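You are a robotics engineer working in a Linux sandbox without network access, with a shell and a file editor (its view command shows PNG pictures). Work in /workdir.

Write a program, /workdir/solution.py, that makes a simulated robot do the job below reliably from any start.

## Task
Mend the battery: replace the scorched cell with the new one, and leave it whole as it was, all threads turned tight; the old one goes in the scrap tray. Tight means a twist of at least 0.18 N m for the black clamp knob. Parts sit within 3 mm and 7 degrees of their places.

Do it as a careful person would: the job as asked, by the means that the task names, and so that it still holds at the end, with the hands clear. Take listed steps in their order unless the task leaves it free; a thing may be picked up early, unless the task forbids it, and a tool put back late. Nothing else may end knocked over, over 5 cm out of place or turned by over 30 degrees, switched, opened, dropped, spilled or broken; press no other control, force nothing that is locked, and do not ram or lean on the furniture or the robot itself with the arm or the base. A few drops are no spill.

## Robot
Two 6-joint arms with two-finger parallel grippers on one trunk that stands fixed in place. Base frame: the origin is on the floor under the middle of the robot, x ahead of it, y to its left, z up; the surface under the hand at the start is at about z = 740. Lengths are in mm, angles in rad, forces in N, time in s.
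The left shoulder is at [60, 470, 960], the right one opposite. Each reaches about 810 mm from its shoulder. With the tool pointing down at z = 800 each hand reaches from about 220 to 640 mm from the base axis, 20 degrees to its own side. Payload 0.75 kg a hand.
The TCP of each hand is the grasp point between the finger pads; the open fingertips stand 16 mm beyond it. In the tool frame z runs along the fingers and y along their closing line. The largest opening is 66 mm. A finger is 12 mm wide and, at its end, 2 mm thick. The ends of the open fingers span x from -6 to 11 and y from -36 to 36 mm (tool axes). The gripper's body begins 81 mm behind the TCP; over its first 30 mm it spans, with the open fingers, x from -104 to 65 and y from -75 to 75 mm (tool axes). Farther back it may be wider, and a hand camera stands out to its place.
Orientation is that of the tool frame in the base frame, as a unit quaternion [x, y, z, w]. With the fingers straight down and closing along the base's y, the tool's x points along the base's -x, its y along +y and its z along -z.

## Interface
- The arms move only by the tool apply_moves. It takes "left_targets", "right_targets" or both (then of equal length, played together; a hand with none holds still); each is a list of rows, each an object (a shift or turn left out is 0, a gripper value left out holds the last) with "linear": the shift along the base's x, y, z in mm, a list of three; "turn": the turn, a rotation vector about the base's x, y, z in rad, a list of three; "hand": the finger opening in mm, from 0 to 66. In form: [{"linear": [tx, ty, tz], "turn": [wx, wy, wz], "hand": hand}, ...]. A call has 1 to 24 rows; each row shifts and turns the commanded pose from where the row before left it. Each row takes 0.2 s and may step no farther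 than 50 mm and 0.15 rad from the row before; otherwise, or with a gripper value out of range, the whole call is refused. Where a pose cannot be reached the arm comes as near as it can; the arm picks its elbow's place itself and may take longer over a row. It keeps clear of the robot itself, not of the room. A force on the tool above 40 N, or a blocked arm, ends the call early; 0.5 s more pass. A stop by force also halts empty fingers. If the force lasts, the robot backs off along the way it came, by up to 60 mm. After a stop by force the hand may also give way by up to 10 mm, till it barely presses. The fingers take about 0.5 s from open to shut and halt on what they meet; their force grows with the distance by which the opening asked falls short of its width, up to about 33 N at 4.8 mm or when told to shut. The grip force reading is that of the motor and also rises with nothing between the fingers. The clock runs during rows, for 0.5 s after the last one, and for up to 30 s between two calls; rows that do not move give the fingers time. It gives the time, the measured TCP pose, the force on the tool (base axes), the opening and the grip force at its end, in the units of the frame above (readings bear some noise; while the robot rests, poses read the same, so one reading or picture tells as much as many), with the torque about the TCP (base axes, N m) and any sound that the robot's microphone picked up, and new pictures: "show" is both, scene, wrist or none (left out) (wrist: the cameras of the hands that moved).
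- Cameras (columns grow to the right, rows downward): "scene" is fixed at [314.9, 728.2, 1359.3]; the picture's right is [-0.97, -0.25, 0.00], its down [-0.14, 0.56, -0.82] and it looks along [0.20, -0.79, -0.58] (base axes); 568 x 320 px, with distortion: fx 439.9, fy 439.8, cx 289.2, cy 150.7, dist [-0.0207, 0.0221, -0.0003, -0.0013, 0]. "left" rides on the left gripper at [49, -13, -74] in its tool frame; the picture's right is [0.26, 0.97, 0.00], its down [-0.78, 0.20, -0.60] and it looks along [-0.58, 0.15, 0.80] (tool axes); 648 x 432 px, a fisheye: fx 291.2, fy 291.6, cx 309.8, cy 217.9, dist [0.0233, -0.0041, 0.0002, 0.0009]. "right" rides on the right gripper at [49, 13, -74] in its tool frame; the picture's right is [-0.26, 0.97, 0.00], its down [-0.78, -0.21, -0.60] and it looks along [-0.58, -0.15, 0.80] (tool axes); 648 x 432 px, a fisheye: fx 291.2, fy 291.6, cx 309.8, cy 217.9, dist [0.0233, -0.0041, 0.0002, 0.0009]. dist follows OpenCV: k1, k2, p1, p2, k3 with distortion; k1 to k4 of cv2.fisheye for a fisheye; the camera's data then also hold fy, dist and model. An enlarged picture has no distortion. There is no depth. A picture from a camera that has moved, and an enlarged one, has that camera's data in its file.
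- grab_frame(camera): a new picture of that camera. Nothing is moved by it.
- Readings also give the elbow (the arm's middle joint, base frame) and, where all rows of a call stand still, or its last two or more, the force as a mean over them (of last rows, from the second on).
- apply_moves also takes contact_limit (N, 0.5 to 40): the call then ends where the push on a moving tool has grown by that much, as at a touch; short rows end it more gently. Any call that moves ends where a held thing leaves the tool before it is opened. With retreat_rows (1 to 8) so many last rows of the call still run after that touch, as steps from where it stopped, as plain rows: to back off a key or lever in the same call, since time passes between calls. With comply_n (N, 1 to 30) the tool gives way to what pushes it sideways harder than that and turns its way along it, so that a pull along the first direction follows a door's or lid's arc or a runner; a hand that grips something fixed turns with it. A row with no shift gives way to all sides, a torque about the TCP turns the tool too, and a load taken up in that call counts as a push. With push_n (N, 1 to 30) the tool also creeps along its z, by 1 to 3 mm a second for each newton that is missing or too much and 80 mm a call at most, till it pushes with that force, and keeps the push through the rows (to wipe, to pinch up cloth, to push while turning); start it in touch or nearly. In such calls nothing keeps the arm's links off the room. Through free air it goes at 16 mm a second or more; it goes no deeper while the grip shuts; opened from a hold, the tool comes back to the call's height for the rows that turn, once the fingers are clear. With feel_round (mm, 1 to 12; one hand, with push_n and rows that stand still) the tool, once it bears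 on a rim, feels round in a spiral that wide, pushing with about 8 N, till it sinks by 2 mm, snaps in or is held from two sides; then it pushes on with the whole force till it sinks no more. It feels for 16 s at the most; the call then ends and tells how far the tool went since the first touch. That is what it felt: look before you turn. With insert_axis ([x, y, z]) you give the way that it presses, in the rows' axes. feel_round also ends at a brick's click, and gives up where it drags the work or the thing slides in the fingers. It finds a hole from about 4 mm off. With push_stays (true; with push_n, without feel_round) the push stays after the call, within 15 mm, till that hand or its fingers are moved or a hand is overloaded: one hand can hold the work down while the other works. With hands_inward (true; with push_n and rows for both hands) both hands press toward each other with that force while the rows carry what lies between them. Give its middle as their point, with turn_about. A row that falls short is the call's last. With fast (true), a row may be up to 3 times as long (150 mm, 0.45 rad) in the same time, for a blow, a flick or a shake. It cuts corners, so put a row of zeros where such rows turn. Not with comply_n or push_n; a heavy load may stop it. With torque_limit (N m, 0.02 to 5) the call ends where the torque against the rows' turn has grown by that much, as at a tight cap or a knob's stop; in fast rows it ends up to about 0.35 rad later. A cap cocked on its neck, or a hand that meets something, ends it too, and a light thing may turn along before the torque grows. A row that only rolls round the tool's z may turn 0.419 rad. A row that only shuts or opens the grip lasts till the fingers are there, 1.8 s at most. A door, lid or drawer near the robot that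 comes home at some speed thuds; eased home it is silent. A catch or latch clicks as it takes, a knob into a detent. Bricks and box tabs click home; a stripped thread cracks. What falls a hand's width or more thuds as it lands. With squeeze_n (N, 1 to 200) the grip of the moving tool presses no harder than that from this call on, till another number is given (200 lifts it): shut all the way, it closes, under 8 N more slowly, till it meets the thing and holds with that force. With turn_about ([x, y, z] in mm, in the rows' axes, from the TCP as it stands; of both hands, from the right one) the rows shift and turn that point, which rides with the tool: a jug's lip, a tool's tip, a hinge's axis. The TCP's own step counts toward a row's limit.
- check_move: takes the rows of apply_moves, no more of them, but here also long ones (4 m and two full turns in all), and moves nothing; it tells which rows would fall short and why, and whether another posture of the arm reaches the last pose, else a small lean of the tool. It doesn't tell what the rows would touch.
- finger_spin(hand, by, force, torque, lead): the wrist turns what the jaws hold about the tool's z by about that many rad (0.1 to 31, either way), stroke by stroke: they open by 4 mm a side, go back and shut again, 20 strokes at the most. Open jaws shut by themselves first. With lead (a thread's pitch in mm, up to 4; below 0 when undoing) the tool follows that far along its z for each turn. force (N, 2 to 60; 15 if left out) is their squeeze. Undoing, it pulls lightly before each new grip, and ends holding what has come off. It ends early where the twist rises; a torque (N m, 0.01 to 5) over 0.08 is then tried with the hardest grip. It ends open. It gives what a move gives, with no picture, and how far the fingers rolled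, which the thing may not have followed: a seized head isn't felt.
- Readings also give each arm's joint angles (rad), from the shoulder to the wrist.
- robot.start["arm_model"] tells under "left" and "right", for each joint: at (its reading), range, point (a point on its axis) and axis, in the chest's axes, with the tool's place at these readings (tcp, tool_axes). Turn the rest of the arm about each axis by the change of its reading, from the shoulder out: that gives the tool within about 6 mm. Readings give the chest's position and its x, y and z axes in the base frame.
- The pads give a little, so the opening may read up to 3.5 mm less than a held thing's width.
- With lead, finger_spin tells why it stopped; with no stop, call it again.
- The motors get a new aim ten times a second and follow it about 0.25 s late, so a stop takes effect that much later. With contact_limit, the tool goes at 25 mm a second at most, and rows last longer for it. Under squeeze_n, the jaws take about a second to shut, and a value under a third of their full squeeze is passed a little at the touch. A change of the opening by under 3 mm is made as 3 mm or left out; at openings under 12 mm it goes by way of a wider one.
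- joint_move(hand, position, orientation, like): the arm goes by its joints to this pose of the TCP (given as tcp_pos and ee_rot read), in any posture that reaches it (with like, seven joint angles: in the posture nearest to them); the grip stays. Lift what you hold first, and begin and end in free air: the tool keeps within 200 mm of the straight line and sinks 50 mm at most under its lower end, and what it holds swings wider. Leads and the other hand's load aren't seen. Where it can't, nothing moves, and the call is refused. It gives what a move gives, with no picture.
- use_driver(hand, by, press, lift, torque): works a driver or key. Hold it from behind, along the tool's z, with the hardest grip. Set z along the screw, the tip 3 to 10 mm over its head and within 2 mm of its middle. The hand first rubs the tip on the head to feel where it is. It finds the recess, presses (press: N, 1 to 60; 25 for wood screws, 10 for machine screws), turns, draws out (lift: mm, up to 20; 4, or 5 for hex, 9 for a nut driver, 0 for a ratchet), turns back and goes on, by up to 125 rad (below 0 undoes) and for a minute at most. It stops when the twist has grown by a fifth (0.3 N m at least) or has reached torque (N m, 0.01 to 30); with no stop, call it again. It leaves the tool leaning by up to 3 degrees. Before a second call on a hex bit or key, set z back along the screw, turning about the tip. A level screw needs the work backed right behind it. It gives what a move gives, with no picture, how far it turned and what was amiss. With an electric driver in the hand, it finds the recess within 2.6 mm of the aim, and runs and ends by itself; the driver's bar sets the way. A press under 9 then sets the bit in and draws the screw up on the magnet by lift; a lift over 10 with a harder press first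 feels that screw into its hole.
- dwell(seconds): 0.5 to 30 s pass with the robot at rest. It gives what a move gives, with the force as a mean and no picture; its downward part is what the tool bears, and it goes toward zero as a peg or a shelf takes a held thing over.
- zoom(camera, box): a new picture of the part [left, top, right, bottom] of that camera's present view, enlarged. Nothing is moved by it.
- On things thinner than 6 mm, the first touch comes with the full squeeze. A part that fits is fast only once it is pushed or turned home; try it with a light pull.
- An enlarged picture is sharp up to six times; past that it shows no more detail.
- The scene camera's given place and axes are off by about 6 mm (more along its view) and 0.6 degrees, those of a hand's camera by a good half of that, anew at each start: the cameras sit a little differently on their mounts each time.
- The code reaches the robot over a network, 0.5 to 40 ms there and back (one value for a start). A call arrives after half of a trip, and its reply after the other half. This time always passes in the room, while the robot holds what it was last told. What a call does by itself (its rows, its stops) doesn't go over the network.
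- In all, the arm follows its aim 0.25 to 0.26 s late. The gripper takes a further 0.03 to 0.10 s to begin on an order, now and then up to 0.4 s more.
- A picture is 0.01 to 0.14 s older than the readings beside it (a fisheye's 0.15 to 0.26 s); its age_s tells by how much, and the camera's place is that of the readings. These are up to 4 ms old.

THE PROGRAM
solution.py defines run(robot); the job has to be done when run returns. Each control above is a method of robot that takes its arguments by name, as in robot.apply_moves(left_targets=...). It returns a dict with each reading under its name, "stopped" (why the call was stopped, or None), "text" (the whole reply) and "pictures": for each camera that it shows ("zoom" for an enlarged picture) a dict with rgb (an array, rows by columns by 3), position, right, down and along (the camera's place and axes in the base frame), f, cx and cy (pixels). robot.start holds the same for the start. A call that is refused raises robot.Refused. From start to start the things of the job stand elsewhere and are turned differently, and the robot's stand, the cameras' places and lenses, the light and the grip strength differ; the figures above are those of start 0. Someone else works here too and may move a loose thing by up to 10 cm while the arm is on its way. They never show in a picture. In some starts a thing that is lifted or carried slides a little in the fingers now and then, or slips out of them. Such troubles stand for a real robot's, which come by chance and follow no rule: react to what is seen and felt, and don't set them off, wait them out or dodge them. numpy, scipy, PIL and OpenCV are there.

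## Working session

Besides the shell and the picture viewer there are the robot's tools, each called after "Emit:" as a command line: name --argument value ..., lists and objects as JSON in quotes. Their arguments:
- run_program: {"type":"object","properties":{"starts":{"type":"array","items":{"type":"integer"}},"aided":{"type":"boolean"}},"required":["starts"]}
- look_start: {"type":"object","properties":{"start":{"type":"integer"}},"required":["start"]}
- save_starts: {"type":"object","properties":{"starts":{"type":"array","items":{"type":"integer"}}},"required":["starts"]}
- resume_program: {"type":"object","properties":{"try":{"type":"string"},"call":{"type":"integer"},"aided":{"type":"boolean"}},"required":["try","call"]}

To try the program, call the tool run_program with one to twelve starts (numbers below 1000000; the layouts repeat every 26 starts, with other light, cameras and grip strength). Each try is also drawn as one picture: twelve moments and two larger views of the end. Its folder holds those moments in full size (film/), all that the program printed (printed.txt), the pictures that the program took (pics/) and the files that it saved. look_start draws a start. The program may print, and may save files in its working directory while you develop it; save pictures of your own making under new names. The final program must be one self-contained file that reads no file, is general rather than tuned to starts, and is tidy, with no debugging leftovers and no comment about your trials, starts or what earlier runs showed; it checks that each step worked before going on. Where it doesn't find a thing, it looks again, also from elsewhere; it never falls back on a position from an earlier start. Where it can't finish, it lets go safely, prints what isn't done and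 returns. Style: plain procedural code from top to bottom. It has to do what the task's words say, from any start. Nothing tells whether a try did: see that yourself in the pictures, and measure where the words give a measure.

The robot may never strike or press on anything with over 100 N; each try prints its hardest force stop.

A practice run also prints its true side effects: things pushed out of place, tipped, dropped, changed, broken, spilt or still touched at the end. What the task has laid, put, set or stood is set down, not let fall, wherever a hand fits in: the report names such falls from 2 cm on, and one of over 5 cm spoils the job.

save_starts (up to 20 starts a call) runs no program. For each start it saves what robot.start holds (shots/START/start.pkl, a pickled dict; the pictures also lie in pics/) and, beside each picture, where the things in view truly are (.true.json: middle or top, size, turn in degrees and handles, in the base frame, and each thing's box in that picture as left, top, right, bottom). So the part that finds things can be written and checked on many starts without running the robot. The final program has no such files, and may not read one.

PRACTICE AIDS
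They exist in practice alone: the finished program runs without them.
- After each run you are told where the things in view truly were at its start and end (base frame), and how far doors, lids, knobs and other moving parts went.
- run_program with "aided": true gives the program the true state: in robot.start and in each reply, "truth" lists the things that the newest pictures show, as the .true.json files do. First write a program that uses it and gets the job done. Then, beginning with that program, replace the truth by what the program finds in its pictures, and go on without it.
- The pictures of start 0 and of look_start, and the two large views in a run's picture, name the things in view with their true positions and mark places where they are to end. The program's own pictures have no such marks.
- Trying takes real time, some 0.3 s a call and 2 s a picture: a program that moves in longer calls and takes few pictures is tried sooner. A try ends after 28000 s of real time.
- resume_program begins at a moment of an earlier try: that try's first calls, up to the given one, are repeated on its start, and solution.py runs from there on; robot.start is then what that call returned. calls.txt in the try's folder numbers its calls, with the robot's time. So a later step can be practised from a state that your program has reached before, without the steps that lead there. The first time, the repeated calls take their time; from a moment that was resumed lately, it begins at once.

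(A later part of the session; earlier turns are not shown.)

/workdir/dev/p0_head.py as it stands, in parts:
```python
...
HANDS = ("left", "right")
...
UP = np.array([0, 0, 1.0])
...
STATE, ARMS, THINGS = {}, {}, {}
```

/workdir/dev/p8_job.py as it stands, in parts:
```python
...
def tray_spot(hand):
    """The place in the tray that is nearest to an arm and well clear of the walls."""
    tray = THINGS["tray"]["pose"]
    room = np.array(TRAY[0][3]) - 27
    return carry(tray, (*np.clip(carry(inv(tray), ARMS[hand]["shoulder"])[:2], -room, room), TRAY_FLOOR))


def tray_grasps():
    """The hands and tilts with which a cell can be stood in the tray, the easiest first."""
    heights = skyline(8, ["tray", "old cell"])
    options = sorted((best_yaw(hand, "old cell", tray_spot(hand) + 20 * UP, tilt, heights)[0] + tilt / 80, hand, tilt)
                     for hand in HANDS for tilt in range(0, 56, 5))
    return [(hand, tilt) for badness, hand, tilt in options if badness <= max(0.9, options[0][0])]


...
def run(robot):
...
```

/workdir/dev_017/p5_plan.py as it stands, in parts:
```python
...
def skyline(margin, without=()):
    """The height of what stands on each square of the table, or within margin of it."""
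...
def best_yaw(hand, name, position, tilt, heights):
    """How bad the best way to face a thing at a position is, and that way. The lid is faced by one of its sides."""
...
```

```bash
cd /workdir && cat dev/p8_job.py; cat dev/dbg.py dev/mk.py; cat dev/sm dev/lg
```

```text
# ---------------------------------------------------------------- the steps of the job

def knob_height(hand):
    """Sees the knob on the rod, and gives how far it is above its seat."""
    pic = sight_battery(hand)
    if not sight(pic, "knob", 5, 3):
        raise RuntimeError("the knob isn't on the rod")
    x, y, z = (inv(at(0, 0, 0)) @ THINGS["knob"]["pose"])[:3, 3]
    eye = (inv(at(0, 0, z + 12)) @ pic["pose"])[:3, 3]
    height = np.clip(z - 0.7 * eye[2] * np.dot([x, y], eye[:2]) / np.dot(eye[:2], eye[:2]) - KNOB_SEAT, 0, THREAD + 5)
    seat("knob", 0, 0, KNOB_SEAT + height)
    return height


def knob_grasp(hand, wound):
    return standing(THINGS["knob"]["pose"][:3, 3], outward(hand, at(0, 0, 0)) + np.degrees(wound)) @ grasp("knob", 0)


def reach_knob(hand, wound):
    """Brings the open fingers round the knob, with the wrist wound up by so many rad."""
    if not is_at(hand, knob_grasp(hand, wound), 6, 9, 12):
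        travel(hand, above(knob_grasp(hand, wound), 42), THINGS["knob"]["open"])
        sight_battery(hand)
        go_exactly(hand, above(knob_grasp(hand, wound), 20), 2, 3)
        knob_height(hand)
    if not is_at(hand, within_reach(hand, knob_grasp(hand, wound)), 1.8, 2.3, 1.5):
        go_exactly(hand, knob_grasp(hand, wound), 0.9, 1.5)


def stroke(hand, angle, pace=0.41, **options):
    """Grips the knob, turns it, lets go and winds back. Gives whether it was stopped, and the twist read at the end."""
    reach_knob(hand, -np.sign(angle) * STROKE / 2)
    close_on(hand, "knob")
    before = joints(hand)[6]
    stopped = roll(hand, angle, pace, **options)
    twist = abs(STATE["now"][hand + "_moment"][2])
    set_fingers(hand, THINGS["knob"]["open"])
    command_anew(hand)
    roll(hand, -np.sign(angle) * max(abs(joints(hand)[6] - before), 0.01) if stopped else -angle)
    return bool(stopped), twist


def remove_knob(hand):
    if THINGS["knob"]["seat"]:
        strokes, spare = 0, 2
        while spare:
            if strokes == 18:
                raise RuntimeError("the knob doesn't come loose")
            stroke(hand, STROKE)
            strokes, spare = strokes + 1, spare - (knob_height(hand) > THREAD - 0.7 or strokes > 11)
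        reach_knob(hand, -STROKE / 2)
        close_on(hand, "knob")
        roll(hand, STROKE / 2)
        take(hand, "knob", standing(THINGS["knob"]["pose"][:3, 3], heading(tool(hand)[:3, 1]) - 90))
        rise(hand, 7)
        sight_battery(hand)
        rise(hand, 15)
    if ARMS[hand]["holds"]:
        put_aside(hand, hand)


def lid_pose(hand):
    """The lid's place, turned to the side of the battery that suits the arm best."""
    return at(0, 0, LID_SEAT, 90 * round((outward(hand, at(0, 0, 0)) - heading(at(0, 0, 0)[:3, 0])) / 91))


def remove_lid(hand):
    if THINGS["lid"]["seat"]:
        goal = lid_pose(hand) @ grasp("lid", 0)
        travel(hand, above(goal, 45), THINGS["lid"]["open"])
        sight_battery(hand)
        go_exactly(hand, above(goal, 22), 2, 3)
        sight_battery(hand)
        go_exactly(hand, above(goal, 14), 1.2, 2)
        go_exactly(hand, goal, 0.8, 1)
        take(hand, "lid", lid_pose(hand))
        rise(hand, 9)
        sight_battery(hand)
        rise(hand, 28)
    if ARMS[hand]["holds"]:
        put_aside(hand, hand)


def corner_way():
    """The direction from the rod to the scorched cell's socket."""
    return unit(at(*STATE["socket"], 0)[:3, 3] - at(0, 0, 0)[:3, 3])


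def socket_pose(hand):
    """That socket, turned so that the fingers pass between the other cells."""
    yaw = heading(-corner_way())
    return standing(at(*STATE["socket"], CELL_SEAT)[:3, 3], yaw + 180 * (abs(wrap(yaw - outward(hand, at(0, 0, 0)))) > 125))


def tray_spot(hand):
    """The place in the tray that is nearest to an arm and well clear of the walls."""
    tray = THINGS["tray"]["pose"]
    room = np.array(TRAY[0][3]) - 27
    return carry(tray, (*np.clip(carry(inv(tray), ARMS[hand]["shoulder"])[:2], -room, room), TRAY_FLOOR))


def tray_grasps():
    """The hands and tilts with which a cell can be stood in the tray, the easiest first."""
    heights = skyline(8, ["tray", "old cell"])
    options = sorted((best_yaw(hand, "old cell", tray_spot(hand) + 20 * UP, tilt, heights)[0] + tilt / 80, hand, tilt)
                     for hand in HANDS for tilt in range(0, 56, 5))
    return [(hand, tilt) for badness, hand, tilt in options if badness <= max(0.9, options[0][0])]


def remove_cell(hand):
    if "socket" not in STATE:
        find_scorched(hand)
    if THINGS["tray"]["pose"] is None:
        find(hand, "tray")
    if THINGS["old cell"]["seat"]:
        pose = socket_pose(hand)
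        tilts = [tilt for h, tilt in tray_grasps()
                 if h == hand and tilt <= 25 and awkward(hand, above(pose, 50) @ grasp("old cell", tilt)) < 0.6]
        goal = pose @ grasp("old cell", tilts[0] if tilts else 0)
        travel(hand, above(goal, 60), THINGS["old cell"]["open"])
        sight_battery(hand)
        go_exactly(hand, above(goal, 38), 2, 3)
        sight_battery(hand)
        go_exactly(hand, above(goal, 28), 1, 3)
        go_exactly(hand, above(goal, 12), 1, 3)
        go_exactly(hand, goal, 0.7, 1.5)
        take(hand, "old cell", pose)
        rise(hand, 10)
        sight_battery(hand)
        rise(hand, 18)
        rise(hand, 20, 20 * corner_way())


def is_scrapped():
    cell = THINGS["old cell"]["pose"]
    return cell is not None and (np.abs(carry(inv(THINGS["tray"]["pose"]) @ cell, (0, 0, 32))[:2]) < TRAY[0][3]).all()


def scrap_cell(hand):
    remove_cell(hand)
    for _ in range(6):
        if is_scrapped():
            return
        holder = fetch("old cell", tray_grasps(), hand)
        for height in (70, 42):
            position = tray_spot(holder)
            yaw = best_yaw(holder, "old cell", position, held_tilt(holder), skyline(8, ["tray"]))[1]
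            travel(holder, standing(position + height * UP, yaw))
            look(holder)
            if not spot(holder, overview(holder), "tray"):
                find(holder, "tray")
                break
            if norm(tray_spot(holder) - position) > height / 3:
                break
        else:
            go_exactly(holder, standing(tray_spot(holder) + 34 * UP, yaw), 5, 5, 2)
            set_down(holder, standing(tray_spot(holder), yaw))
    raise RuntimeError("the scorched cell isn't in the tray")


def fit_cell(hand):
    if not THINGS["new cell"]["seat"]:
        fetch("new cell", [(hand, 0)], hand)
        travel(hand, nudged(socket_pose(hand), 50 * UP + 20 * corner_way()))
        insert(hand, socket_pose(hand), CASE_TOP - CELL_SEAT)
        let_go(hand)
        rise(hand, 40, 8 * corner_way())
        if not is_seated(hand, "new cell", *STATE["socket"], CELL_SEAT):
            raise RuntimeError("the new cell doesn't sit in its socket")


def fit_lid(hand):
    if not THINGS["lid"]["seat"]:
        fetch("lid", [(hand, 0)], hand)
        travel(hand, above(lid_pose(hand), 55))
        insert(hand, lid_pose(hand), ROD_TOP - LID_SEAT)
        let_go(hand)
        rise(hand, 35)
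        if not is_seated(hand, "lid", 0, 0, LID_SEAT):
            raise RuntimeError("the lid doesn't sit on the cells")


def fit_knob(hand):
    if not THINGS["knob"]["seat"]:
        fetch("knob", [(hand, 0)], hand)
        pose = standing(at(0, 0, KNOB_SEAT + THREAD)[:3, 3], outward(hand, at(0, 0, 0)))
        travel(hand, above(pose, 35))
        insert(hand, pose, ROD_TOP - KNOB_SEAT - THREAD)
        roll(hand, -STROKE / 2, 0.2)
        let_go(hand)
        seat("knob", 0, 0, KNOB_SEAT + THREAD)
        roll(hand, STROKE)
        knob_height(hand)


def tighten_knob(hand):
    """Runs the knob down until it is felt to bear, then turns on in short strokes and measures the twist.

    The twist of the free strokes is the wrist's own friction, which doesn't count.
    """
    fit_knob(hand)
    free = [0.1]
    for _ in range(20):
        stopped, twist = stroke(hand, -STROKE, 0.3, torque_limit=0.08)
        if knob_height(hand) < THREAD / 2 and stopped:
            break
        if not stopped:
            free.append(twist)
    else:
        raise RuntimeError("the knob doesn't run down its thread")
    twists = []
    for _ in range(8):
        stopped, twist = stroke(hand, -0.4, 0.025, torque_limit=2 * TIGHT)
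        knob_height(hand)
        twists.append(2 * TIGHT if stopped else twist - np.median(free))
        print("twists", np.round(twists, 2), np.median(free))
        if sum(twist > 1.15 * TIGHT for twist in twists) >= 4:
            return
    if max(twists) < TIGHT:
        raise RuntimeError("the knob doesn't get tight")


def withdraw(hand):
    """Backs an empty hand away from what it is near."""
    if opening(hand) < 63:
        set_fingers(hand, min(opening(hand) + 8, 66))
    if tool(hand)[2, 3] < TABLE + 150:
        rise(hand, 40)


def recover(hand):
    for h in HANDS:
        arm = ARMS[h]
        if arm["holds"] and opening(h) < THINGS[arm["holds"]]["width"] - 6:
            THINGS[arm["holds"]]["pose"] = standing((*tip(h)[:2, 3], TABLE), 0)
            arm.update(holds=None, grip=np.eye(4))
        if not arm["holds"]:
            withdraw(h)


def run(robot):
    STATE.clear()
    STATE.update(robot=robot, now=robot.start, clutter=np.zeros(MAP.shape[:2]),
                 bare=(np.abs(MAP[..., :2] - (400, 100)) < (200, 300)).all(2))
    for hand in HANDS:
        set_up_arm(hand)
    for name, (shape, height, width, gap) in PARTS.items():
        THINGS[name] = {"shape": shape, "grasp": height, "width": width, "open": gap, "pose": None, "seat": None}
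    for name, place in zip(CELLS + ["lid", "knob"], [(x, y, CELL_SEAT) for x, y in SOCKETS] + [(0, 0, LID_SEAT), (0, 0, KNOB_SEAT)]):
        THINGS[name]["seat"] = place
    find_battery()
    hand = min(HANDS, key=lambda h: norm(at(0, 0, 0)[:3, 3] - ARMS[h]["shoulder"]))
    for step in (survey, remove_knob, remove_lid, scrap_cell, fit_cell, fit_lid, tighten_knob):
        for attempt in range(3):
            try:
                step(hand)
                break
            except RuntimeError as trouble:
                print("!! Trouble:", trouble)
                recover(hand)
        else:
            return
    withdraw(hand)
    park(hand)
    print("!! done")

# ---- dev
import pickle,time,functools
T0=time.time()
from PIL import Image
np.set_printoptions(precision=2,suppress=True,linewidth=200)
DBG={'n':0,'fits':[],'truth':{},'snaps':{},'steers':[],'marks':{}}
def _truth(r):
    tr=r.get('truth') or []
    for t in tr:
        if 'centre' in t:
            o=DBG['truth'].get(t['name'])
            DBG['truth'][t['name']]=t
_act=act
def act(control,**a):
    DBG['n']+=1;r=_act(control,**a);_truth(r)
    if control=='zoom': r['pictures']['zoom']['n']=DBG['n']
    ex=[l for l in r['text'].split('\n') if not l.startswith(('left_','right_','chest','t:','left joints','right joints','stops so far','stopped'))]
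    if control not in('zoom',) and (ex or r['stopped']): print('   #',DBG['n'],control,r['stopped'],ex)
    return r
_snap=snap
def snap(hand,box=CLOSE):
    p=_snap(hand,box)
    DBG['snaps'][p['n']]=dict(png=cv2.imencode('.png',p['rgb'])[1],box=box,f=p['f'],cx=p['cx'],cy=p['cy'],pose=p['pose'],hand=hand,now={k:v for k,v in STATE['now'].items() if k not in('pictures','text','truth','arm_model')},arm=pickle.loads(pickle.dumps(ARMS[hand])),things=pickle.loads(pickle.dumps(THINGS)),battery=STATE.get('battery'),truth=dict(DBG['truth']))
    return p
_fit=fit
def fit(pic,shape,guess,reach,doubt):
    T,s=_fit(pic,shape,guess,reach,doubt)
    off=inv(guess)@T;k=len(DBG['fits'])
    nm={str(CELL):'cell',str(LID):'lid',str(KNOB):'knob',str(TRAY):'tray'}.get(str(shape),'fingers' if shape[0][0]=='line' else 'battery')
    print('     fit',pic['n'],k,nm,round(s,2),off[:3,3],np.degrees(rotvec(off)))
    DBG['fits'].append(dict(n=pic['n'],name=nm,blind=np.packbits(pic['blind']),shape=shape,guess=guess,reach=reach,doubt=doubt,T=T,s=s,pose=pic['pose']))
    return T,s
def state(h):
    T=tip(h);n=STATE['now'];U=inv(STATE.get('battery',np.eye(4)))@T
    return f"{U[:3,3].round(1)} ax {np.degrees(U[:2,2]).round(1)} yaw {heading(U[:3,1])-90:.1f} F {n[h+'_wrist_force']} Mz {n[h+'_moment'][2]} w {n[h+'_width']} lead {np.round(lead(h)*1000).astype(int)}"
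def _log(name,level,enter=False):
    f=globals().get(name)
    if f is None: return
    def g(*a,**k):
        h=a[0] if a and isinstance(a[0],str) and a[0] in HANDS else None;n0=DBG['n']
        arg=[round(x,2) if isinstance(x,float) else x for x in a if isinstance(x,(str,int,float))]
        if enter: print(' '*level+'>>',name,arg,'call',DBG['n'],'t',STATE['now']['t'],'real',round(time.time()-T0))
        if enter: DBG['marks'][DBG['n']]=pickle.dumps(({k:v for k,v in STATE.items() if k not in('robot','now','views')},ARMS,THINGS,DBG['truth']))
        r=f(*a,**k)
        if not enter: print(' '*level+name,arg[1:] if h else arg,f"{n0}+{DBG['n']-n0}",'->',round(r,2) if isinstance(r,float) else r if isinstance(r,(bool,str,np.bool_,tuple)) else '',state(h) if h else '')
        if name=='spot' and r: print('     at',THINGS[a[2]]['pose'][:3,3],round(heading(THINGS[a[2]]['pose'][:3,0])))
        if name=='find_battery': print('     battery',STATE['battery'][:3,3])
        if name in('sight_battery','take_bearings'): print('     error',ARMS[h]['error'][0],np.degrees(ARMS[h]['error'][1]),'grip',ARMS[h]['grip'][:3,3],np.degrees(ARMS[h]['grip'][:2,2]))
        return r
    globals()[name]=g
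for _n in 'find_battery find_scorched put_aside set_down fetch survey remove_knob remove_lid remove_cell scrap_cell fetch_cell fit_cell fit_lid fit_knob tighten_knob pick_up put_down insert find recover stand_up'.split(): _log(_n,0,True)
for _n in 'stroke spot is_seated go_exactly lower rise travel roll close_on knob_height sight_battery take_bearings let_go press'.split(): _log(_n,2)
_st=steer
def steer(hand,goal,*a,**k):
    P=turn('z',outward(hand,tip(hand)))[:3,:3];w=between(tip(hand),goal);b=lead(hand);band=ARMS[hand]['slack'].copy();c=ARMS[hand]['command'];r0=read_pose(hand)
    _st(hand,goal,*a,**k);e=between(tip(hand),goal);f=lambda v:np.round(v*1000).astype(int)
    DBG['steers'].append(dict(n=DBG['n'],hand=hand,c0=c,c1=ARMS[hand]['command'],r0=r0,r1=read_pose(hand),J=jacobian(hand),q=joints(hand),band=band,want=w,left=e,a=a,k=k,F=STATE['now'][hand+'_wrist_force'],holds=ARMS[hand]['holds']))
    print('       st',DBG['n'],'T' if a and a[0] else '-',(w[0]@P).round(1),(np.degrees(w[1])@P).round(1),'>',(e[0]@P).round(1),'lead',f(lead(hand)),'slack',f(ARMS[hand]['slack'][:3]),'Fz',STATE['now'][hand+'_wrist_force'][2])
_run=run
def run(robot):
    _truth(robot.start)
    try: _run(robot)
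    except Exception:
        import traceback;print('!!',traceback.format_exc())
    DBG['state']={k:v for k,v in STATE.items() if k not in('robot','now')}
    pickle.dump(DBG,open('dbg.pkl','wb'));print('\n'*3000)
"""mk.py x5 [run:start call] : builds solution.py"""
import sys,glob,pickle,base64,zlib
src=''.join(open(f).read() for f in sorted(glob.glob('/workdir/dev/p[0-9]_*.py')))
a=sys.argv[1:]
if a[:1]!=['final']:
    if a and ':' not in a[0]: src+='\n\n'+open(f'/workdir/dev/{a.pop(0)}.py').read()
    if a:
        D=pickle.load(open(f'/workdir/runs/{a[0].replace(":","_start")}/dbg.pkl','rb'))
        if int(a[1]) not in D['marks']: sys.exit(str(list(D['marks'])))
        src+='''
import base64,zlib,pickle
def restore(robot):
    s,a,t,tr=pickle.loads(zlib.decompress(base64.b64decode(%r)))
    STATE.update(s,robot=robot,now=robot.start);ARMS.update(a);THINGS.update(t);DBG['truth'].update(tr)
'''%base64.b64encode(zlib.compress(D['marks'][int(a[1])]))
    src+=open('/workdir/dev/dbg.py').read()
open('/workdir/solution.py','w').write(src.rstrip('\n')+'\n');compile(src,'s','exec');print(src.count('\n'),'lines')
#!/bin/bash
for f in /workdir/runs/$1_start*/printed.txt; do echo "== $f"; grep -E "${2:-^!!|Error|^shares|^  File}" $f | cut -c1-200; grep '^twists' $f | tail -1; done
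#!/bin/bash
# lg run:start 'from pattern' nlines [grep -v pattern]
f=/workdir/runs/${1/:/_start}/printed.txt
grep -v '^$' $f | sed -n "/$2/,\$p" | grep -Ev "${4:-^       st|^     fit|^     error|^  sight_battery}" | head -${3:-60} | sed 's/  */ /g;s/\[ /[/g' | cut -c1-${W:-170}
```

```bash
cd /workdir && dev/sm 018; ls runs/018_start37; dev/lg 018:37 '>> scrap_cell' 70 '^       st|^     fit|^     error|^  sight_battery|go_exactly'
```

```text
== /workdir/runs/018_start27/printed.txt
!! Trouble: the left arm was stopped: stopped in row 8 (left hand): the held thing left the tool; the commanded pose is now the measured one
!! Trouble: the left arm was stopped: stopped in row 6 (left hand): the force on the tool passed its limit at 41 N (the readings are from after the stop); the commanded pose is now the measured one
!! Trouble: the lid is nowhere to be seen
!! Trouble: the lid is nowhere to be seen
== /workdir/runs/018_start29/printed.txt
!! Trouble: the left arm was stopped: stopped in row 5 (left hand): the held thing left the tool; the commanded pose is now the measured one
!! done
twists [0.25 0.36 0.31 0.33] 0.1
== /workdir/runs/018_start32/printed.txt
!! done
twists [0.26 0.36 0.16 0.28 0.29] 0.095
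== /workdir/runs/018_start33/printed.txt
!! Trouble: the knob isn't on the rod
!! Trouble: the knob isn't on the rod
!! Trouble: the knob isn't on the rod
== /workdir/runs/018_start34/printed.txt
!! Trouble: the left arm was stopped: stopped in row 4 (left hand): the held thing left the tool; the commanded pose is now the measured one
!! done
twists [0.29 0.35 0.23 0.26] 0.08
== /workdir/runs/018_start37/printed.txt
!! Trouble: the old cell can't be got hold of
!! Trouble: the old cell can't be got hold of
!! Trouble: the old cell can't be got hold of
== /workdir/runs/018_start38/printed.txt
!! Trouble: the left arm was stopped: stopped in row 6 (left hand): the held thing left the tool; the commanded pose is now the measured one
!! done
twists [0.22 0.28 0.15 0.3  0.38] 0.1
== /workdir/runs/018_start39/printed.txt
!! Trouble: the fingers don't hold the knob
!! Trouble: the new cell can't be got hold of
!! Trouble: the new cell can't be got hold of
!! done
twists [0.22 0.29 0.26 0.36] 0.095
== /workdir/runs/018_start41/printed.txt
!! done
twists [0.3  0.39 0.36 0.28] 0.07500000000000001
== /workdir/runs/018_start42/printed.txt
!! done
twists [0.29 0.35 0.18 0.36 0.36] 0.09
== /workdir/runs/018_start44/printed.txt
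!! done
twists [0.3  0.36 0.24 0.18 0.26] 0.095
== /workdir/runs/018_start45/printed.txt
!! done
twists [0.28 0.3  0.36 0.36] 0.1
calls.txt
dbg.pkl
film
film.png
pics
printed.txt
solution.py
>> scrap_cell ['left'] call 155 t 222.1 real 417
>> remove_cell ['left'] call 155 t 222.1 real 417
>> find_scorched ['left'] call 155 t 222.1 real 417
 travel [66] 155+1 -> [-45.5 13.4 126.5] ax [14.4 -3.1] yaw -10.6 F [-4.5, 5.0, 0.8] Mz -0.05 w 66.1 lead [8 -3 -27 -10 10 12]
>> find ['left', 'tray'] call 157 t 225.9 real 422
 travel [] 157+1 -> [-169.5 -0.4 282.8] ax [17.8 -6.5] yaw -22.2 F [1.3, -0.5, -1.6] Mz -0.08 w 66.1 lead [0 -26 -16 0 -2 -1]
 spot ['tray'] 159+0 -> False [-169.5 -0.4 282.8] ax [17.8 -6.5] yaw -22.2 F [1.3, -0.5, -1.6] Mz -0.08 w 66.1 lead [0 -26 -16 0 -2 -1]
 travel [] 159+1 -> [-167.5 197.2 291.1] ax [19.4 -4.7] yaw -12.7 F [1.0, -2.7, 0.2] Mz 0.06 w 66.1 lead [-1 -16 -1 -4 -1 -2]
 spot ['tray'] 161+0 -> True [-167.5 197.2 291.1] ax [19.4 -4.7] yaw -12.7 F [1.0, -2.7, 0.2] Mz 0.06 w 66.1 lead [-1 -16 -1 -4 -1 -2]
 at [548.02 -34.27 740. ] 99
 travel [30] 161+1 -> [-18. -14.6 126.2] ax [0.3 0. ] yaw 44.6 F [-7.0, 6.5, 0.3] Mz -0.08 w 30.0 lead [-7 -6 -23 4 5 -1]
 close_on ['old cell'] 173+1 -> [-14.7 -13.4 64.8] ax [-0.7 0.4] yaw 44.9 F [0.9, -1.7, 0.4] Mz 0.03 w 17.1 lead [0 -36 3 0 -5 -2]
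 rise [10] 174+1 -> [-14.2 -13.8 18.8] ax [-0. 0.1] yaw 44.8 F [0.5, -0.6, -3.5] Mz -0.05 w 17.1 lead [0 -46 -10 -1 0 2]
 rise [18] 176+1 -> [-11.6 -12.9 37.6] ax [-0.8 -1.8] yaw 44.8 F [0.3, -0.5, -3.6] Mz -0.04 w 17.1 lead [0 -48 -5 -1 -3 3]
 rise [20] 177+1 -> [-25.1 -28.6 58. ] ax [-0.9 -1.8] yaw 44.8 F [0.5, -0.1, -4.0] Mz -0.08 w 17.1 lead [3 -47 -5 0 -4 4]
>> fetch ['old cell', 'left'] call 178 t 260.5 real 470
>> put_aside ['left', 'left'] call 178 t 260.5 real 470
 travel [] 178+1 -> [-117.9 71.4 81.5] ax [-0.1 0.5] yaw -43.2 F [1.7, -2.1, 0.6] Mz 0.07 w 17.1 lead [-2 -15 -5 -5 2 -5]
>> set_down ['left'] call 182 t 268.2 real 484
 lower [] 183+3 -> 0.56 [-115.1 71.1 0.6] ax [0.2 -0.4] yaw -43.4 F [-4.1, 4.9, 6.0] Mz -0.07 w 17.1 lead [8 -3 -13 -5 1 8]
 let_go [] 186+3 -> [-114.8 70.1 54.8] ax [-0.1 2.1] yaw -43.5 F [-0.7, 2.7, 1.7] Mz -0.05 w 30.0 lead [6 -12 -7 0 -3 3]
 rise [36] 189+1 -> [-112.6 67.3 94.1] ax [0.5 1.6] yaw -43.3 F [1.4, -0.3, -3.2] Mz 0.03 w 30.0 lead [4 -27 -15 1 1 -4]
>> pick_up ['left', 'old cell', -43.5, 0] call 191 t 279.6 real 498
 travel [30] 191+1 -> [-117.7 70. 111. ] ax [-0.2 0.2] yaw -43.5 F [4.0, -4.8, -1.6] Mz 0.07 w 30.0 lead [-6 -28 -2 -1 -2 -6]
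 close_on ['old cell'] 199+1 -> [-115.6 70.5 54.2] ax [0.3 -0.1] yaw -43.4 F [4.2, -2.9, 0.6] Mz 0.08 w 17.1 lead [4 -24 -2 0 2 -1]
 rise [15] 200+1 -> [-112.9 68. 19.2] ax [-0.4 0.4] yaw -43.5 F [0.9, 0.0, -3.2] Mz -0.07 w 17.1 lead [4 -28 -17 0 3 -2]
>> put_aside ['left', 'left'] call 202 t 292.4 real 519
 travel [] 202+1 -> [-127. 80.2 74.2] ax [0.5 -0.4] yaw -43.5 F [0.2, -0.9, -3.8] Mz 0.08 w 17.1 lead [-5 -27 -16 -1 5 -2]
>> set_down ['left'] call 206 t 297.4 real 530
 lower [] 207+3 -> 0.54 [-119.5 75.4 0.5] ax [-0.4 0.1] yaw -42.7 F [-5.5, 4.8, 6.8] Mz 0.08 w 17.1 lead [-6 -1 -10 -1 -6 -11]
 let_go [] 210+3 -> [-118.3 75.5 53.7] ax [-0.1 -0. ] yaw -42.7 F [-2.9, 1.7, 2.1] Mz 0.02 w 30.0 lead [-3 -9 -9 -4 0 -2]
 rise [36] 213+1 -> [-115.2 73.7 91.8] ax [0.2 -0.4] yaw -42.8 F [-0.3, 0.6, -3.9] Mz -0.01 w 30.0 lead [0 -32 -11 -5 0 2]
>> pick_up ['left', 'old cell', -43.52, 0] call 215 t 310.3 real 547
 travel [30] 215+1 -> [-119.7 78.1 108.7] ax [-0.5 0.3] yaw -42.9 F [1.9, -1.7, -3.0] Mz 0.03 w 30.0 lead [6 -31 -4 -2 0 -4]
 close_on ['old cell'] 225+1 -> [-119.6 75.4 55.1] ax [-0.5 0.5] yaw -44.1 F [-3.4, 2.5, 0.2] Mz 0.06 w 17.1 lead [-6 -16 -14 1 1 -7]
 rise [15] 226+1 -> [-118.1 73.9 17.3] ax [-0.2 0.5] yaw -43.6 F [-0.1, -0.2, -4.3] Mz 0.01 w 17.1 lead [-4 -29 -19 -3 8 2]
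>> put_aside ['left', 'left'] call 228 t 325.5 real 571
 travel [] 228+1 -> [-121.5 76.5 72.1] ax [0.4 -0.3] yaw -43.7 F [-0.2, -1.0, -3.9] Mz 0.05 w 17.1 lead [-2 -27 -24 -1 15 4]
>> set_down ['left'] call 232 t 330.4 real 581
 lower [] 233+3 -> 0.37 [-116.3 73. 0.4] ax [-0.1 0.2] yaw -43.3 F [-5.3, 4.5, 5.3] Mz 0.07 w 17.1 lead [-4 -4 -13 0 -6 -7]
 let_go [] 236+3 -> [-115. 71.9 54.3] ax [-0.5 0.1] yaw -44.0 F [-1.3, 0.6, 1.8] Mz 0.09 w 30.0 lead [-3 -8 -11 -3 2 -3]
 rise [36] 239+1 -> [-112.5 70. 92.3] ax [-0.4 -0.1] yaw -44.0 F [0.8, 0.0, -2.9] Mz -0.08 w 30.0 lead [-2 -32 -11 -3 0 3]
>> pick_up ['left', 'old cell', -43.43, 0] call 241 t 342.8 real 597
 travel [30] 241+1 -> [-115.6 73.9 109.8] ax [-0.4 0. ] yaw -43.5 F [3.7, -4.4, -1.6] Mz -0.02 w 30.0 lead [5 -29 -3 -5 0 9]
 close_on ['old cell'] 250+1 -> [-116.1 72.7 54.5] ax [-0.6 0.8] yaw -43.4 F [2.2, -2.0, 0.0] Mz -0.05 w 17.1 lead [6 -22 -8 1 1 4]
 rise [15] 251+1 -> [-114. 70.8 17.1] ax [0. 0.] yaw -43.4 F [0.8, 0.6, -4.1] Mz -0.05 w 17.1 lead [6 -36 -8 0 -5 5]
>> put_aside ['left', 'left'] call 253 t 356.3 real 619
 travel [] 253+1 -> [-120.5 77. 72.2] ax [0.6 -0.4] yaw -43.5 F [1.2, 0.8, -5.4] Mz -0.04 w 17.1 lead [2 -30 -18 -2 9 3]
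>> set_down ['left'] call 257 t 361.1 real 629
 lower [] 258+3 -> 0.29 [-116.1 72.7 0.3] ax [-0.6 0.6] yaw -43.2 F [2.6, -2.5, 7.9] Mz 0.09 w 17.1 lead [4 -5 1 -4 -3 3]
 let_go [] 261+3 -> [-119. 75.6 53.1] ax [-0.5 1.1] yaw -43.1 F [0.1, -0.3, 0.9] Mz -0.01 w 30.0 lead [4 -11 -7 -2 -1 2]
 rise [36] 264+1 -> [-117.3 74.1 89.4] ax [-0.5 1.1] yaw -43.1 F [0.0, 0.5, -3.3] Mz -0.05 w 30.0 lead [4 -28 -14 -3 -1 2]
>> pick_up ['left', 'old cell', -43.48, 0] call 266 t 373.8 real 644
 travel [30] 266+1 -> [-120.6 75.1 108.3] ax [-0.6 0.7] yaw -43.3 F [1.1, -1.4, -2.2] Mz 0.03 w 30.0 lead [-3 -29 -12 1 -2 -8]
 close_on ['old cell'] 277+1 -> [-115.7 71.7 55.5] ax [-0.5 0.5] yaw -43.4 F [-3.5, 3.6, -0.2] Mz -0.05 w 17.1 lead [4 -12 -15 3 4 -1]
 rise [15] 278+1 -> [-115.9 71.2 17.7] ax [0.1 -0. ] yaw -43.5 F [0.7, 0.4, -4.0] Mz -0.04 w 17.1 lead [3 -32 -11 1 -4 -1]
>> put_aside ['left', 'left'] call 280 t 390.1 real 669
 travel [] 280+1 -> [-121.1 76. 73.1] ax [0.5 -0.7] yaw -43.5 F [-0.8, 0.1, -4.0] Mz 0.01 w 17.1 lead [-4 -31 -14 2 4 -3]
>> set_down ['left'] call 284 t 395.1 real 680
 lower [] 285+3 -> 0.3 [-114. 70.9 0.3] ax [-0.4 0.7] yaw -43.2 F [-4.0, 5.7, 7.7] Mz -0.02 w 17.1 lead [9 0 -11 -1 -2 5]
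 let_go [] 288+3 -> [-115.2 70.7 53.6] ax [-0.8 0.3] yaw -42.9 F [-4.0, 3.7, 1.5] Mz -0.02 w 30.0 lead [6 -10 -9 -3 -1 0]
 rise [36] 291+1 -> [-113.4 68.5 91.4] ax [-0.7 0.1] yaw -42.9 F [0.6, 0.2, -3.3] Mz -0.05 w 30.0 lead [6 -32 -11 -4 -1 3]
>> pick_up ['left', 'old cell', -43.45, 0] call 293 t 408.1 real 697
 travel [30] 293+1 -> [-115. 71.3 111.2] ax [-0.3 0.1] yaw -43.3 F [4.3, -4.0, -2.2] Mz 0.15 w 30.0 lead [0 -29 0 -2 -1 -2]
 close_on ['old cell'] 300+1 -> [-114.7 71.7 53.4] ax [-0.1 -0. ] yaw -43.4 F [-2.0, 1.8, 2.9] Mz -0.02 w 17.1 lead [6 -6 -6 -3 0 3]
 rise [15] 301+1 -> [-113.3 69.9 17.5] ax [-0.1 0. ] yaw -43.4 F [1.1, -0.9, -4.9] Mz -0.02 w 17.1 lead [5 -32 -10 -2 -3 2]
>> put_aside ['left', 'left'] call 303 t 419.6 real 717
 travel [] 303+1 -> [-124.2 81.4 73.4] ax [0.5 -0.6] yaw -43.3 F [-0.4, -0.4, -3.8] Mz 0.02 w 17.1 lead [0 -33 -9 2 2 -2]
>> set_down ['left'] call 307 t 424.6 real 727
 lower [] 308+3 -> 0.27 [-122.2 78.8 0.3] ax [-0.5 0.8] yaw -43.3 F [0.1, 0.0, 11.2] Mz 0.09 w 17.1 lead [-4 -1 -5 -2 -4 -10]
```

```bash
cd /workdir/dev && cat t3.py base.py | head -60; cat > ld.py <<'E'
import pickle,glob,sys
import numpy as np
np.set_printoptions(precision=2,suppress=True,linewidth=200)
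exec(''.join(open(f).read() for f in sorted(glob.glob('/workdir/dev/p[0-9]_*.py'))))
def load(run):
    return pickle.load(open(f'/workdir/runs/{run.replace(":","_start")}/dbg.pkl','rb'))
def mark(D,n):
    s,a,t,tr=pickle.loads(D['marks'][n]);STATE.update(s);ARMS.update(a);THINGS.update(t)
E
python3 - <<'E'
exec(open('/workdir/dev/ld.py').read())
D=load('018:37');mark(D,191)
print(STATE['battery'][:3,3],{k:(None if v['pose'] is None else v['pose'][:3,3]) for k,v in THINGS.items()})
s=tray_grasps();print(s)
p=THINGS['old cell']['pose'][:3,3];H=skyline(8,['old cell'])
for h,t in s: print(h,t,best_yaw(h,'old cell',p,t,H))
heights = skyline(8, ["tray", "old cell"])
for hand in HANDS: print([(t,np.round(best_yaw(hand, "old cell", tray_spot(hand) + 20 * UP, t, heights),2).tolist()) for t in range(0,56,5)])
D=load('018:39');print(list(D['marks']))
E
../dev/lg 018:39 '>> fit_cell' 40 '^       st|^     fit|^     error|^  sight_battery|go_exactly|rise|let_go|lower|close_on'
```

```text
from fish import *
def replay(D,n):
    s=D['snaps'][n];h=s['hand'];p=picture(D,n);ARMS[h]=pickle.loads(pickle.dumps(s['arm']));THINGS.clear();THINGS.update(pickle.loads(pickle.dumps(s['things'])))
    STATE.update(D['state']);STATE.update(now=s['now'],battery=s['battery'])
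    class R:
        def zoom(self,**k): return dict(pictures=dict(zoom=p))
    STATE['robot']=R();time.sleep=lambda t:0
    return h,s
if __name__=='__main__':
  for st in (0,5,9,14,23,25):
    D=loadrun(f'017:{st}');o=[]
    for f in D['fits']:
        if f['name']=='tray' and D['snaps'].get(f['n']-1,{}).get('box')==WIDE:
            h,s=replay(D,f['n']-1);p=overview(h);tr=s['truth']['scrap tray']
            for P in likely_poses(p,'tray',[turn('z',y) for y in range(0,180,15)],MAP.reshape(-1,3)):
                P,q=match_patch(p,'tray',P);o.append(f"{(P[:2,3]-tr['centre'][:2]).round()} {wrap(heading(P[:3,0])-tr['yaw'],180):.0f} q{q:.2f} v{1-p['blind'][shade(p,carry(P,corners(TRAY)))].mean():.1f};")
    print(st,*o[:9])
    import re
    n=int(re.search(r"find_scorched \S+ call (\d+)",open(f'../runs/017_start{st}/printed.txt').read())[1])+2
    h,s=replay(D,n);pic=sight_battery(h)
    for r,z,img in ((8,63.8,paints(pic)['new cell']),(5.5,64.2,pic['rgb'].mean(2))):
        print('     ',r,mean_at(pic,img,carry(at(0,0,CELL_SEAT),np.array([[r*ahead(a)+(x,y,z) for a in range(0,360,5)] for x,y in SOCKETS]))))
import numpy as np, pickle, time
from scipy.spatial.transform import Rotation as Rot
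np.set_printoptions(precision=2,suppress=True,linewidth=150)
S={}
LOG=[]
def call(name,**kw):
    r=getattr(S['robot'],name)(**kw)
    S['n']+=1
    if 'left_tcp_pos' in r: S['r']=r
    LOG.append((S['n'],name,kw,{k:v for k,v in S['r'].items() if k not in('pictures','truth','text')},r.get('text')))
    return r
def init(robot):
    S['robot']=robot;S['r']=robot.start;S['n']=0
    for h in('left','right'): S[h]=pose(h)
def save(): pickle.dump(LOG,open('log.pkl','wb'))
def pose(h):
    r=S['r'];return np.array(r[h+'_tcp_pos'],float),Rot.from_quat(r[h+'_ee_rot']).as_matrix()
def ori(yaw,tilt=0):
    return (Rot.from_euler('z',yaw,degrees=True)*Rot.from_euler('y',180-tilt,degrees=True)).as_matrix()
def go(h,p,R,hand=None,step=40,**kw):
    p0,R0=S[h];p=np.array(p,float)
    w=Rot.from_matrix(R@R0.T).as_rotvec();d=p-p0
    n=int(max(1,np.ceil(np.linalg.norm(d)/step),np.ceil(np.linalg.norm(w)/.14)))
    row={'linear':list(d/n),'turn':list(w/n)}
    if hand is not None: row['hand']=hand
    r=call('apply_moves',**{h+'_targets':[row]*n},**kw)
    S[h]=(p,R)
    q,Q=pose(h)
    print(S['n'],'t',r['t'],'go',p,'err',q-p,np.degrees(Rot.from_matrix(Q@R.T).as_rotvec()),'F',r[h+'_wrist_force'],'w',r[h+'_width'],r[h+'_finger_force'],r['stopped'])
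    return r
def zoom(h,box): return call('zoom',camera=h,box=box)['pictures']['zoom']
def extra(r):
    return [l for l in r['text'].split('\n') if not l.startswith(('left_','right_','chest','t:'))]
[467.2  121.59 740.  ] {'knob': array([589.63, 335.12, 739.82]), 'lid': array([431.25, 343.27, 739.98]), 'old cell': array([351.86, 192.86, 739.84]), 'new cell': array([406.06, 243.  , 740.  ]), 'tray': array([548.02, -34.27, 740.  ]), 'second cell': array([453.2 , 135.59, 750.  ]), 'third cell': array([481.2 , 107.59, 750.  ]), 'fourth cell': array([481.2 , 135.59, 750.  ])}
[('left', 45)]
left 45 (np.float64(1.1732571936580642), np.float64(-43.49772247790064))
[(0, [29.0, -0.59]), (5, [20.7, -30.59]), (10, [13.31, -45.59]), (15, [7.6, -45.59]), (20, [3.78, -45.59]), (25, [1.82, -45.59]), (30, [1.44, -30.59]), (35, [1.4, -30.59]), (40, [1.0, -0.59]), (45, [0.61, -0.59]), (50, [1.35, -0.59]), (55, [1.47, -0.59])]
[(0, [4.98, 25.09]), (5, [2.5, 10.09]), (10, [1.18, 10.09]), (15, [1.5, 40.09]), (20, [1.49, 25.09]), (25, [1.46, 25.09]), (30, [1.45, 25.09]), (35, [1.48, 25.09]), (40, [1.89, 25.09]), (45, [2.15, 10.09]), (50, [2.45, 10.09]), (55, [3.07, 10.09])]
[0, 10, 23, 31, 33, 105, 109, 118, 128, 132, 141, 163, 171, 185, 189, 192, 195, 199, 202, 206, 209, 213, 216, 220, 223, 227, 230, 232, 236, 239, 243, 246, 250, 253, 257, 260, 264, 267, 283, 284, 288, 299, 312, 336, 352, 379, 392]
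>> fit_cell ['left'] call 185 t 266.6 real 455
>> fetch ['new cell', 'left'] call 185 t 266.6 real 455
 travel [] 185+2 -> [-146.7 -156.1 291.6] ax [16.4 10.6] yaw 32.7 F [-2.8, -4.9, -1.9] Mz -0.05 w 66.1 lead [4 -6 -16 -3 -6 -9]
 take_bearings [] 188+1 -> [-190.6 -155.1 292.1] ax [18.9 9.4] yaw 29.0 F [-2.8, -4.9, -1.9] Mz -0.05 w 66.1 lead [4 -6 -16 -3 -6 -9]
>> pick_up ['right', 'new cell', 46.34, 25] call 189 t 274.8 real 467
 travel [30] 189+1 -> [72.4 -56.3 113.2] ax [14.6 20.8] yaw 54.9 F [-11.7, -10.4, -0.2] Mz -0.04 w 30.0 lead [-2 5 -55 1 20 -3]
>> find ['right', 'new cell'] call 192 t 282.9 real 474
 travel [] 192+1 -> [38.7 -104.4 156.1] ax [7.7 11.5] yaw 55.3 F [11.6, 9.9, -0.3] Mz 0.01 w 30.0 lead [-2 -51 12 -1 -3 1]
 spot ['new cell'] 194+1 -> True [38.7 -104.4 156.1] ax [7.7 11.5] yaw 55.3 F [11.6, 9.9, -0.3] Mz 0.01 w 30.0 lead [-2 -51 12 -1 -3 1]
 at [515.86 57.38 740. ] 0
>> pick_up ['left', 'new cell', -42.16, 10] call 195 t 284.8 real 481
 travel [30] 195+2 -> [65.4 -6.6 115.5] ax [8.4 -5.5] yaw -32.9 F [-10.6, 8.2, -0.7] Mz 0.07 w 30.0 lead [7 4 -45 -1 14 -3]
>> find ['left', 'new cell'] call 199 t 296.6 real 493
 travel [] 199+1 -> [25.7 15.3 160.4] ax [12. -7.6] yaw -33.4 F [9.0, -7.5, -0.5] Mz 0.03 w 30.0 lead [-1 -41 4 4 -3 -2]
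 spot ['new cell'] 201+1 -> True [25.7 15.3 160.4] ax [12. -7.6] yaw -33.4 F [9.0, -7.5, -0.5] Mz 0.03 w 30.0 lead [-1 -41 4 4 -3 -2]
 at [521.16 21.69 740. ] 0
>> pick_up ['right', 'new cell', 46.84, 30] call 202 t 298.5 real 500
 travel [30] 202+2 -> [78.6 -45. 113.9] ax [16. 23.2] yaw 55.3 F [-10.8, -9.4, -0.8] Mz -0.07 w 30.0 lead [4 -27 13 1 -18 -2]
>> find ['right', 'new cell'] call 206 t 310.4 real 512
 travel [] 206+1 -> [36. -104.1 159. ] ax [8. 11.6] yaw 55.5 F [12.0, 9.6, -0.9] Mz 0.07 w 30.0 lead [1 -34 -11 3 9 0]
 spot ['new cell'] 208+1 -> True [36. -104.1 159. ] ax [8. 11.6] yaw 55.5 F [12.0, 9.6, -0.9] Mz 0.07 w 30.0 lead [1 -34 -11 3 9 0]
 at [515.65 56.86 740. ] 0
>> pick_up ['left', 'new cell', -42.21, 10] call 209 t 312.5 real 520
 travel [30] 209+2 -> [66.2 -8.1 114.5] ax [8.4 -5.5] yaw -32.9 F [-10.6, 8.3, -0.8] Mz 0.08 w 30.0 lead [6 -6 -29 -1 8 -4]
>> find ['left', 'new cell'] call 213 t 324.3 real 531
 travel [] 213+1 -> [23.5 15.8 160.5] ax [12. -7.6] yaw -33.8 F [8.0, -6.8, -0.2] Mz 0.06 w 30.0 lead [-2 -32 -12 6 4 2]
 spot ['new cell'] 215+1 -> True [23.5 15.8 160.5] ax [12. -7.6] yaw -33.8 F [8.0, -6.8, -0.2] Mz 0.06 w 30.0 lead [-2 -32 -12 6 4 2]
 at [521.27 21.45 740. ] 0
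>> pick_up ['right', 'new cell', 46.82, 30] call 216 t 326.2 real 538
 travel [30] 216+2 -> [75.7 -43. 113.8] ax [16.1 23.1] yaw 55.2 F [-10.9, -10.0, -0.9] Mz -0.07 w 30.0 lead [-3 -28 14 8 -19 -14]
>> find ['right', 'new cell'] call 220 t 338.1 real 551
 travel [] 220+1 -> [34.8 -101.8 155.5] ax [7.7 11.4] yaw 55.9 F [12.2, 11.4, -1.1] Mz 0.04 w 30.0 lead [-3 -51 11 1 -2 3]
 spot ['new cell'] 222+1 -> True [34.8 -101.8 155.5] ax [7.7 11.4] yaw 55.9 F [12.2, 11.4, -1.1] Mz 0.04 w 30.0 lead [-3 -51 11 1 -2 3]
 at [515.16 56.38 740. ] 0
>> pick_up ['left', 'new cell', -42.27, 10] call 223 t 340.2 real 559
 travel [30] 223+2 -> [66.1 -8.3 115.8] ax [8.5 -5.1] yaw -32.9 F [-11.5, 8.7, -0.5] Mz 0.05 w 30.0 lead [5 -8 -21 5 0 -7]
>> find ['left', 'new cell'] call 227 t 351.9 real 572
 travel [] 227+1 -> [22.8 14.2 160. ] ax [11.8 -7.9] yaw -34.1 F [8.4, -7.7, -0.2] Mz 0.06 w 30.0 lead [-2 -34 -10 -1 4 7]
 spot ['new cell'] 229+1 -> True [22.8 14.2 160. ] ax [11.8 -7.9] yaw -34.1 F [8.4, -7.7, -0.2] Mz 0.06 w 30.0 lead [-2 -34 -10 -1 4 7]
 at [521.19 21.62 740. ] 0
```

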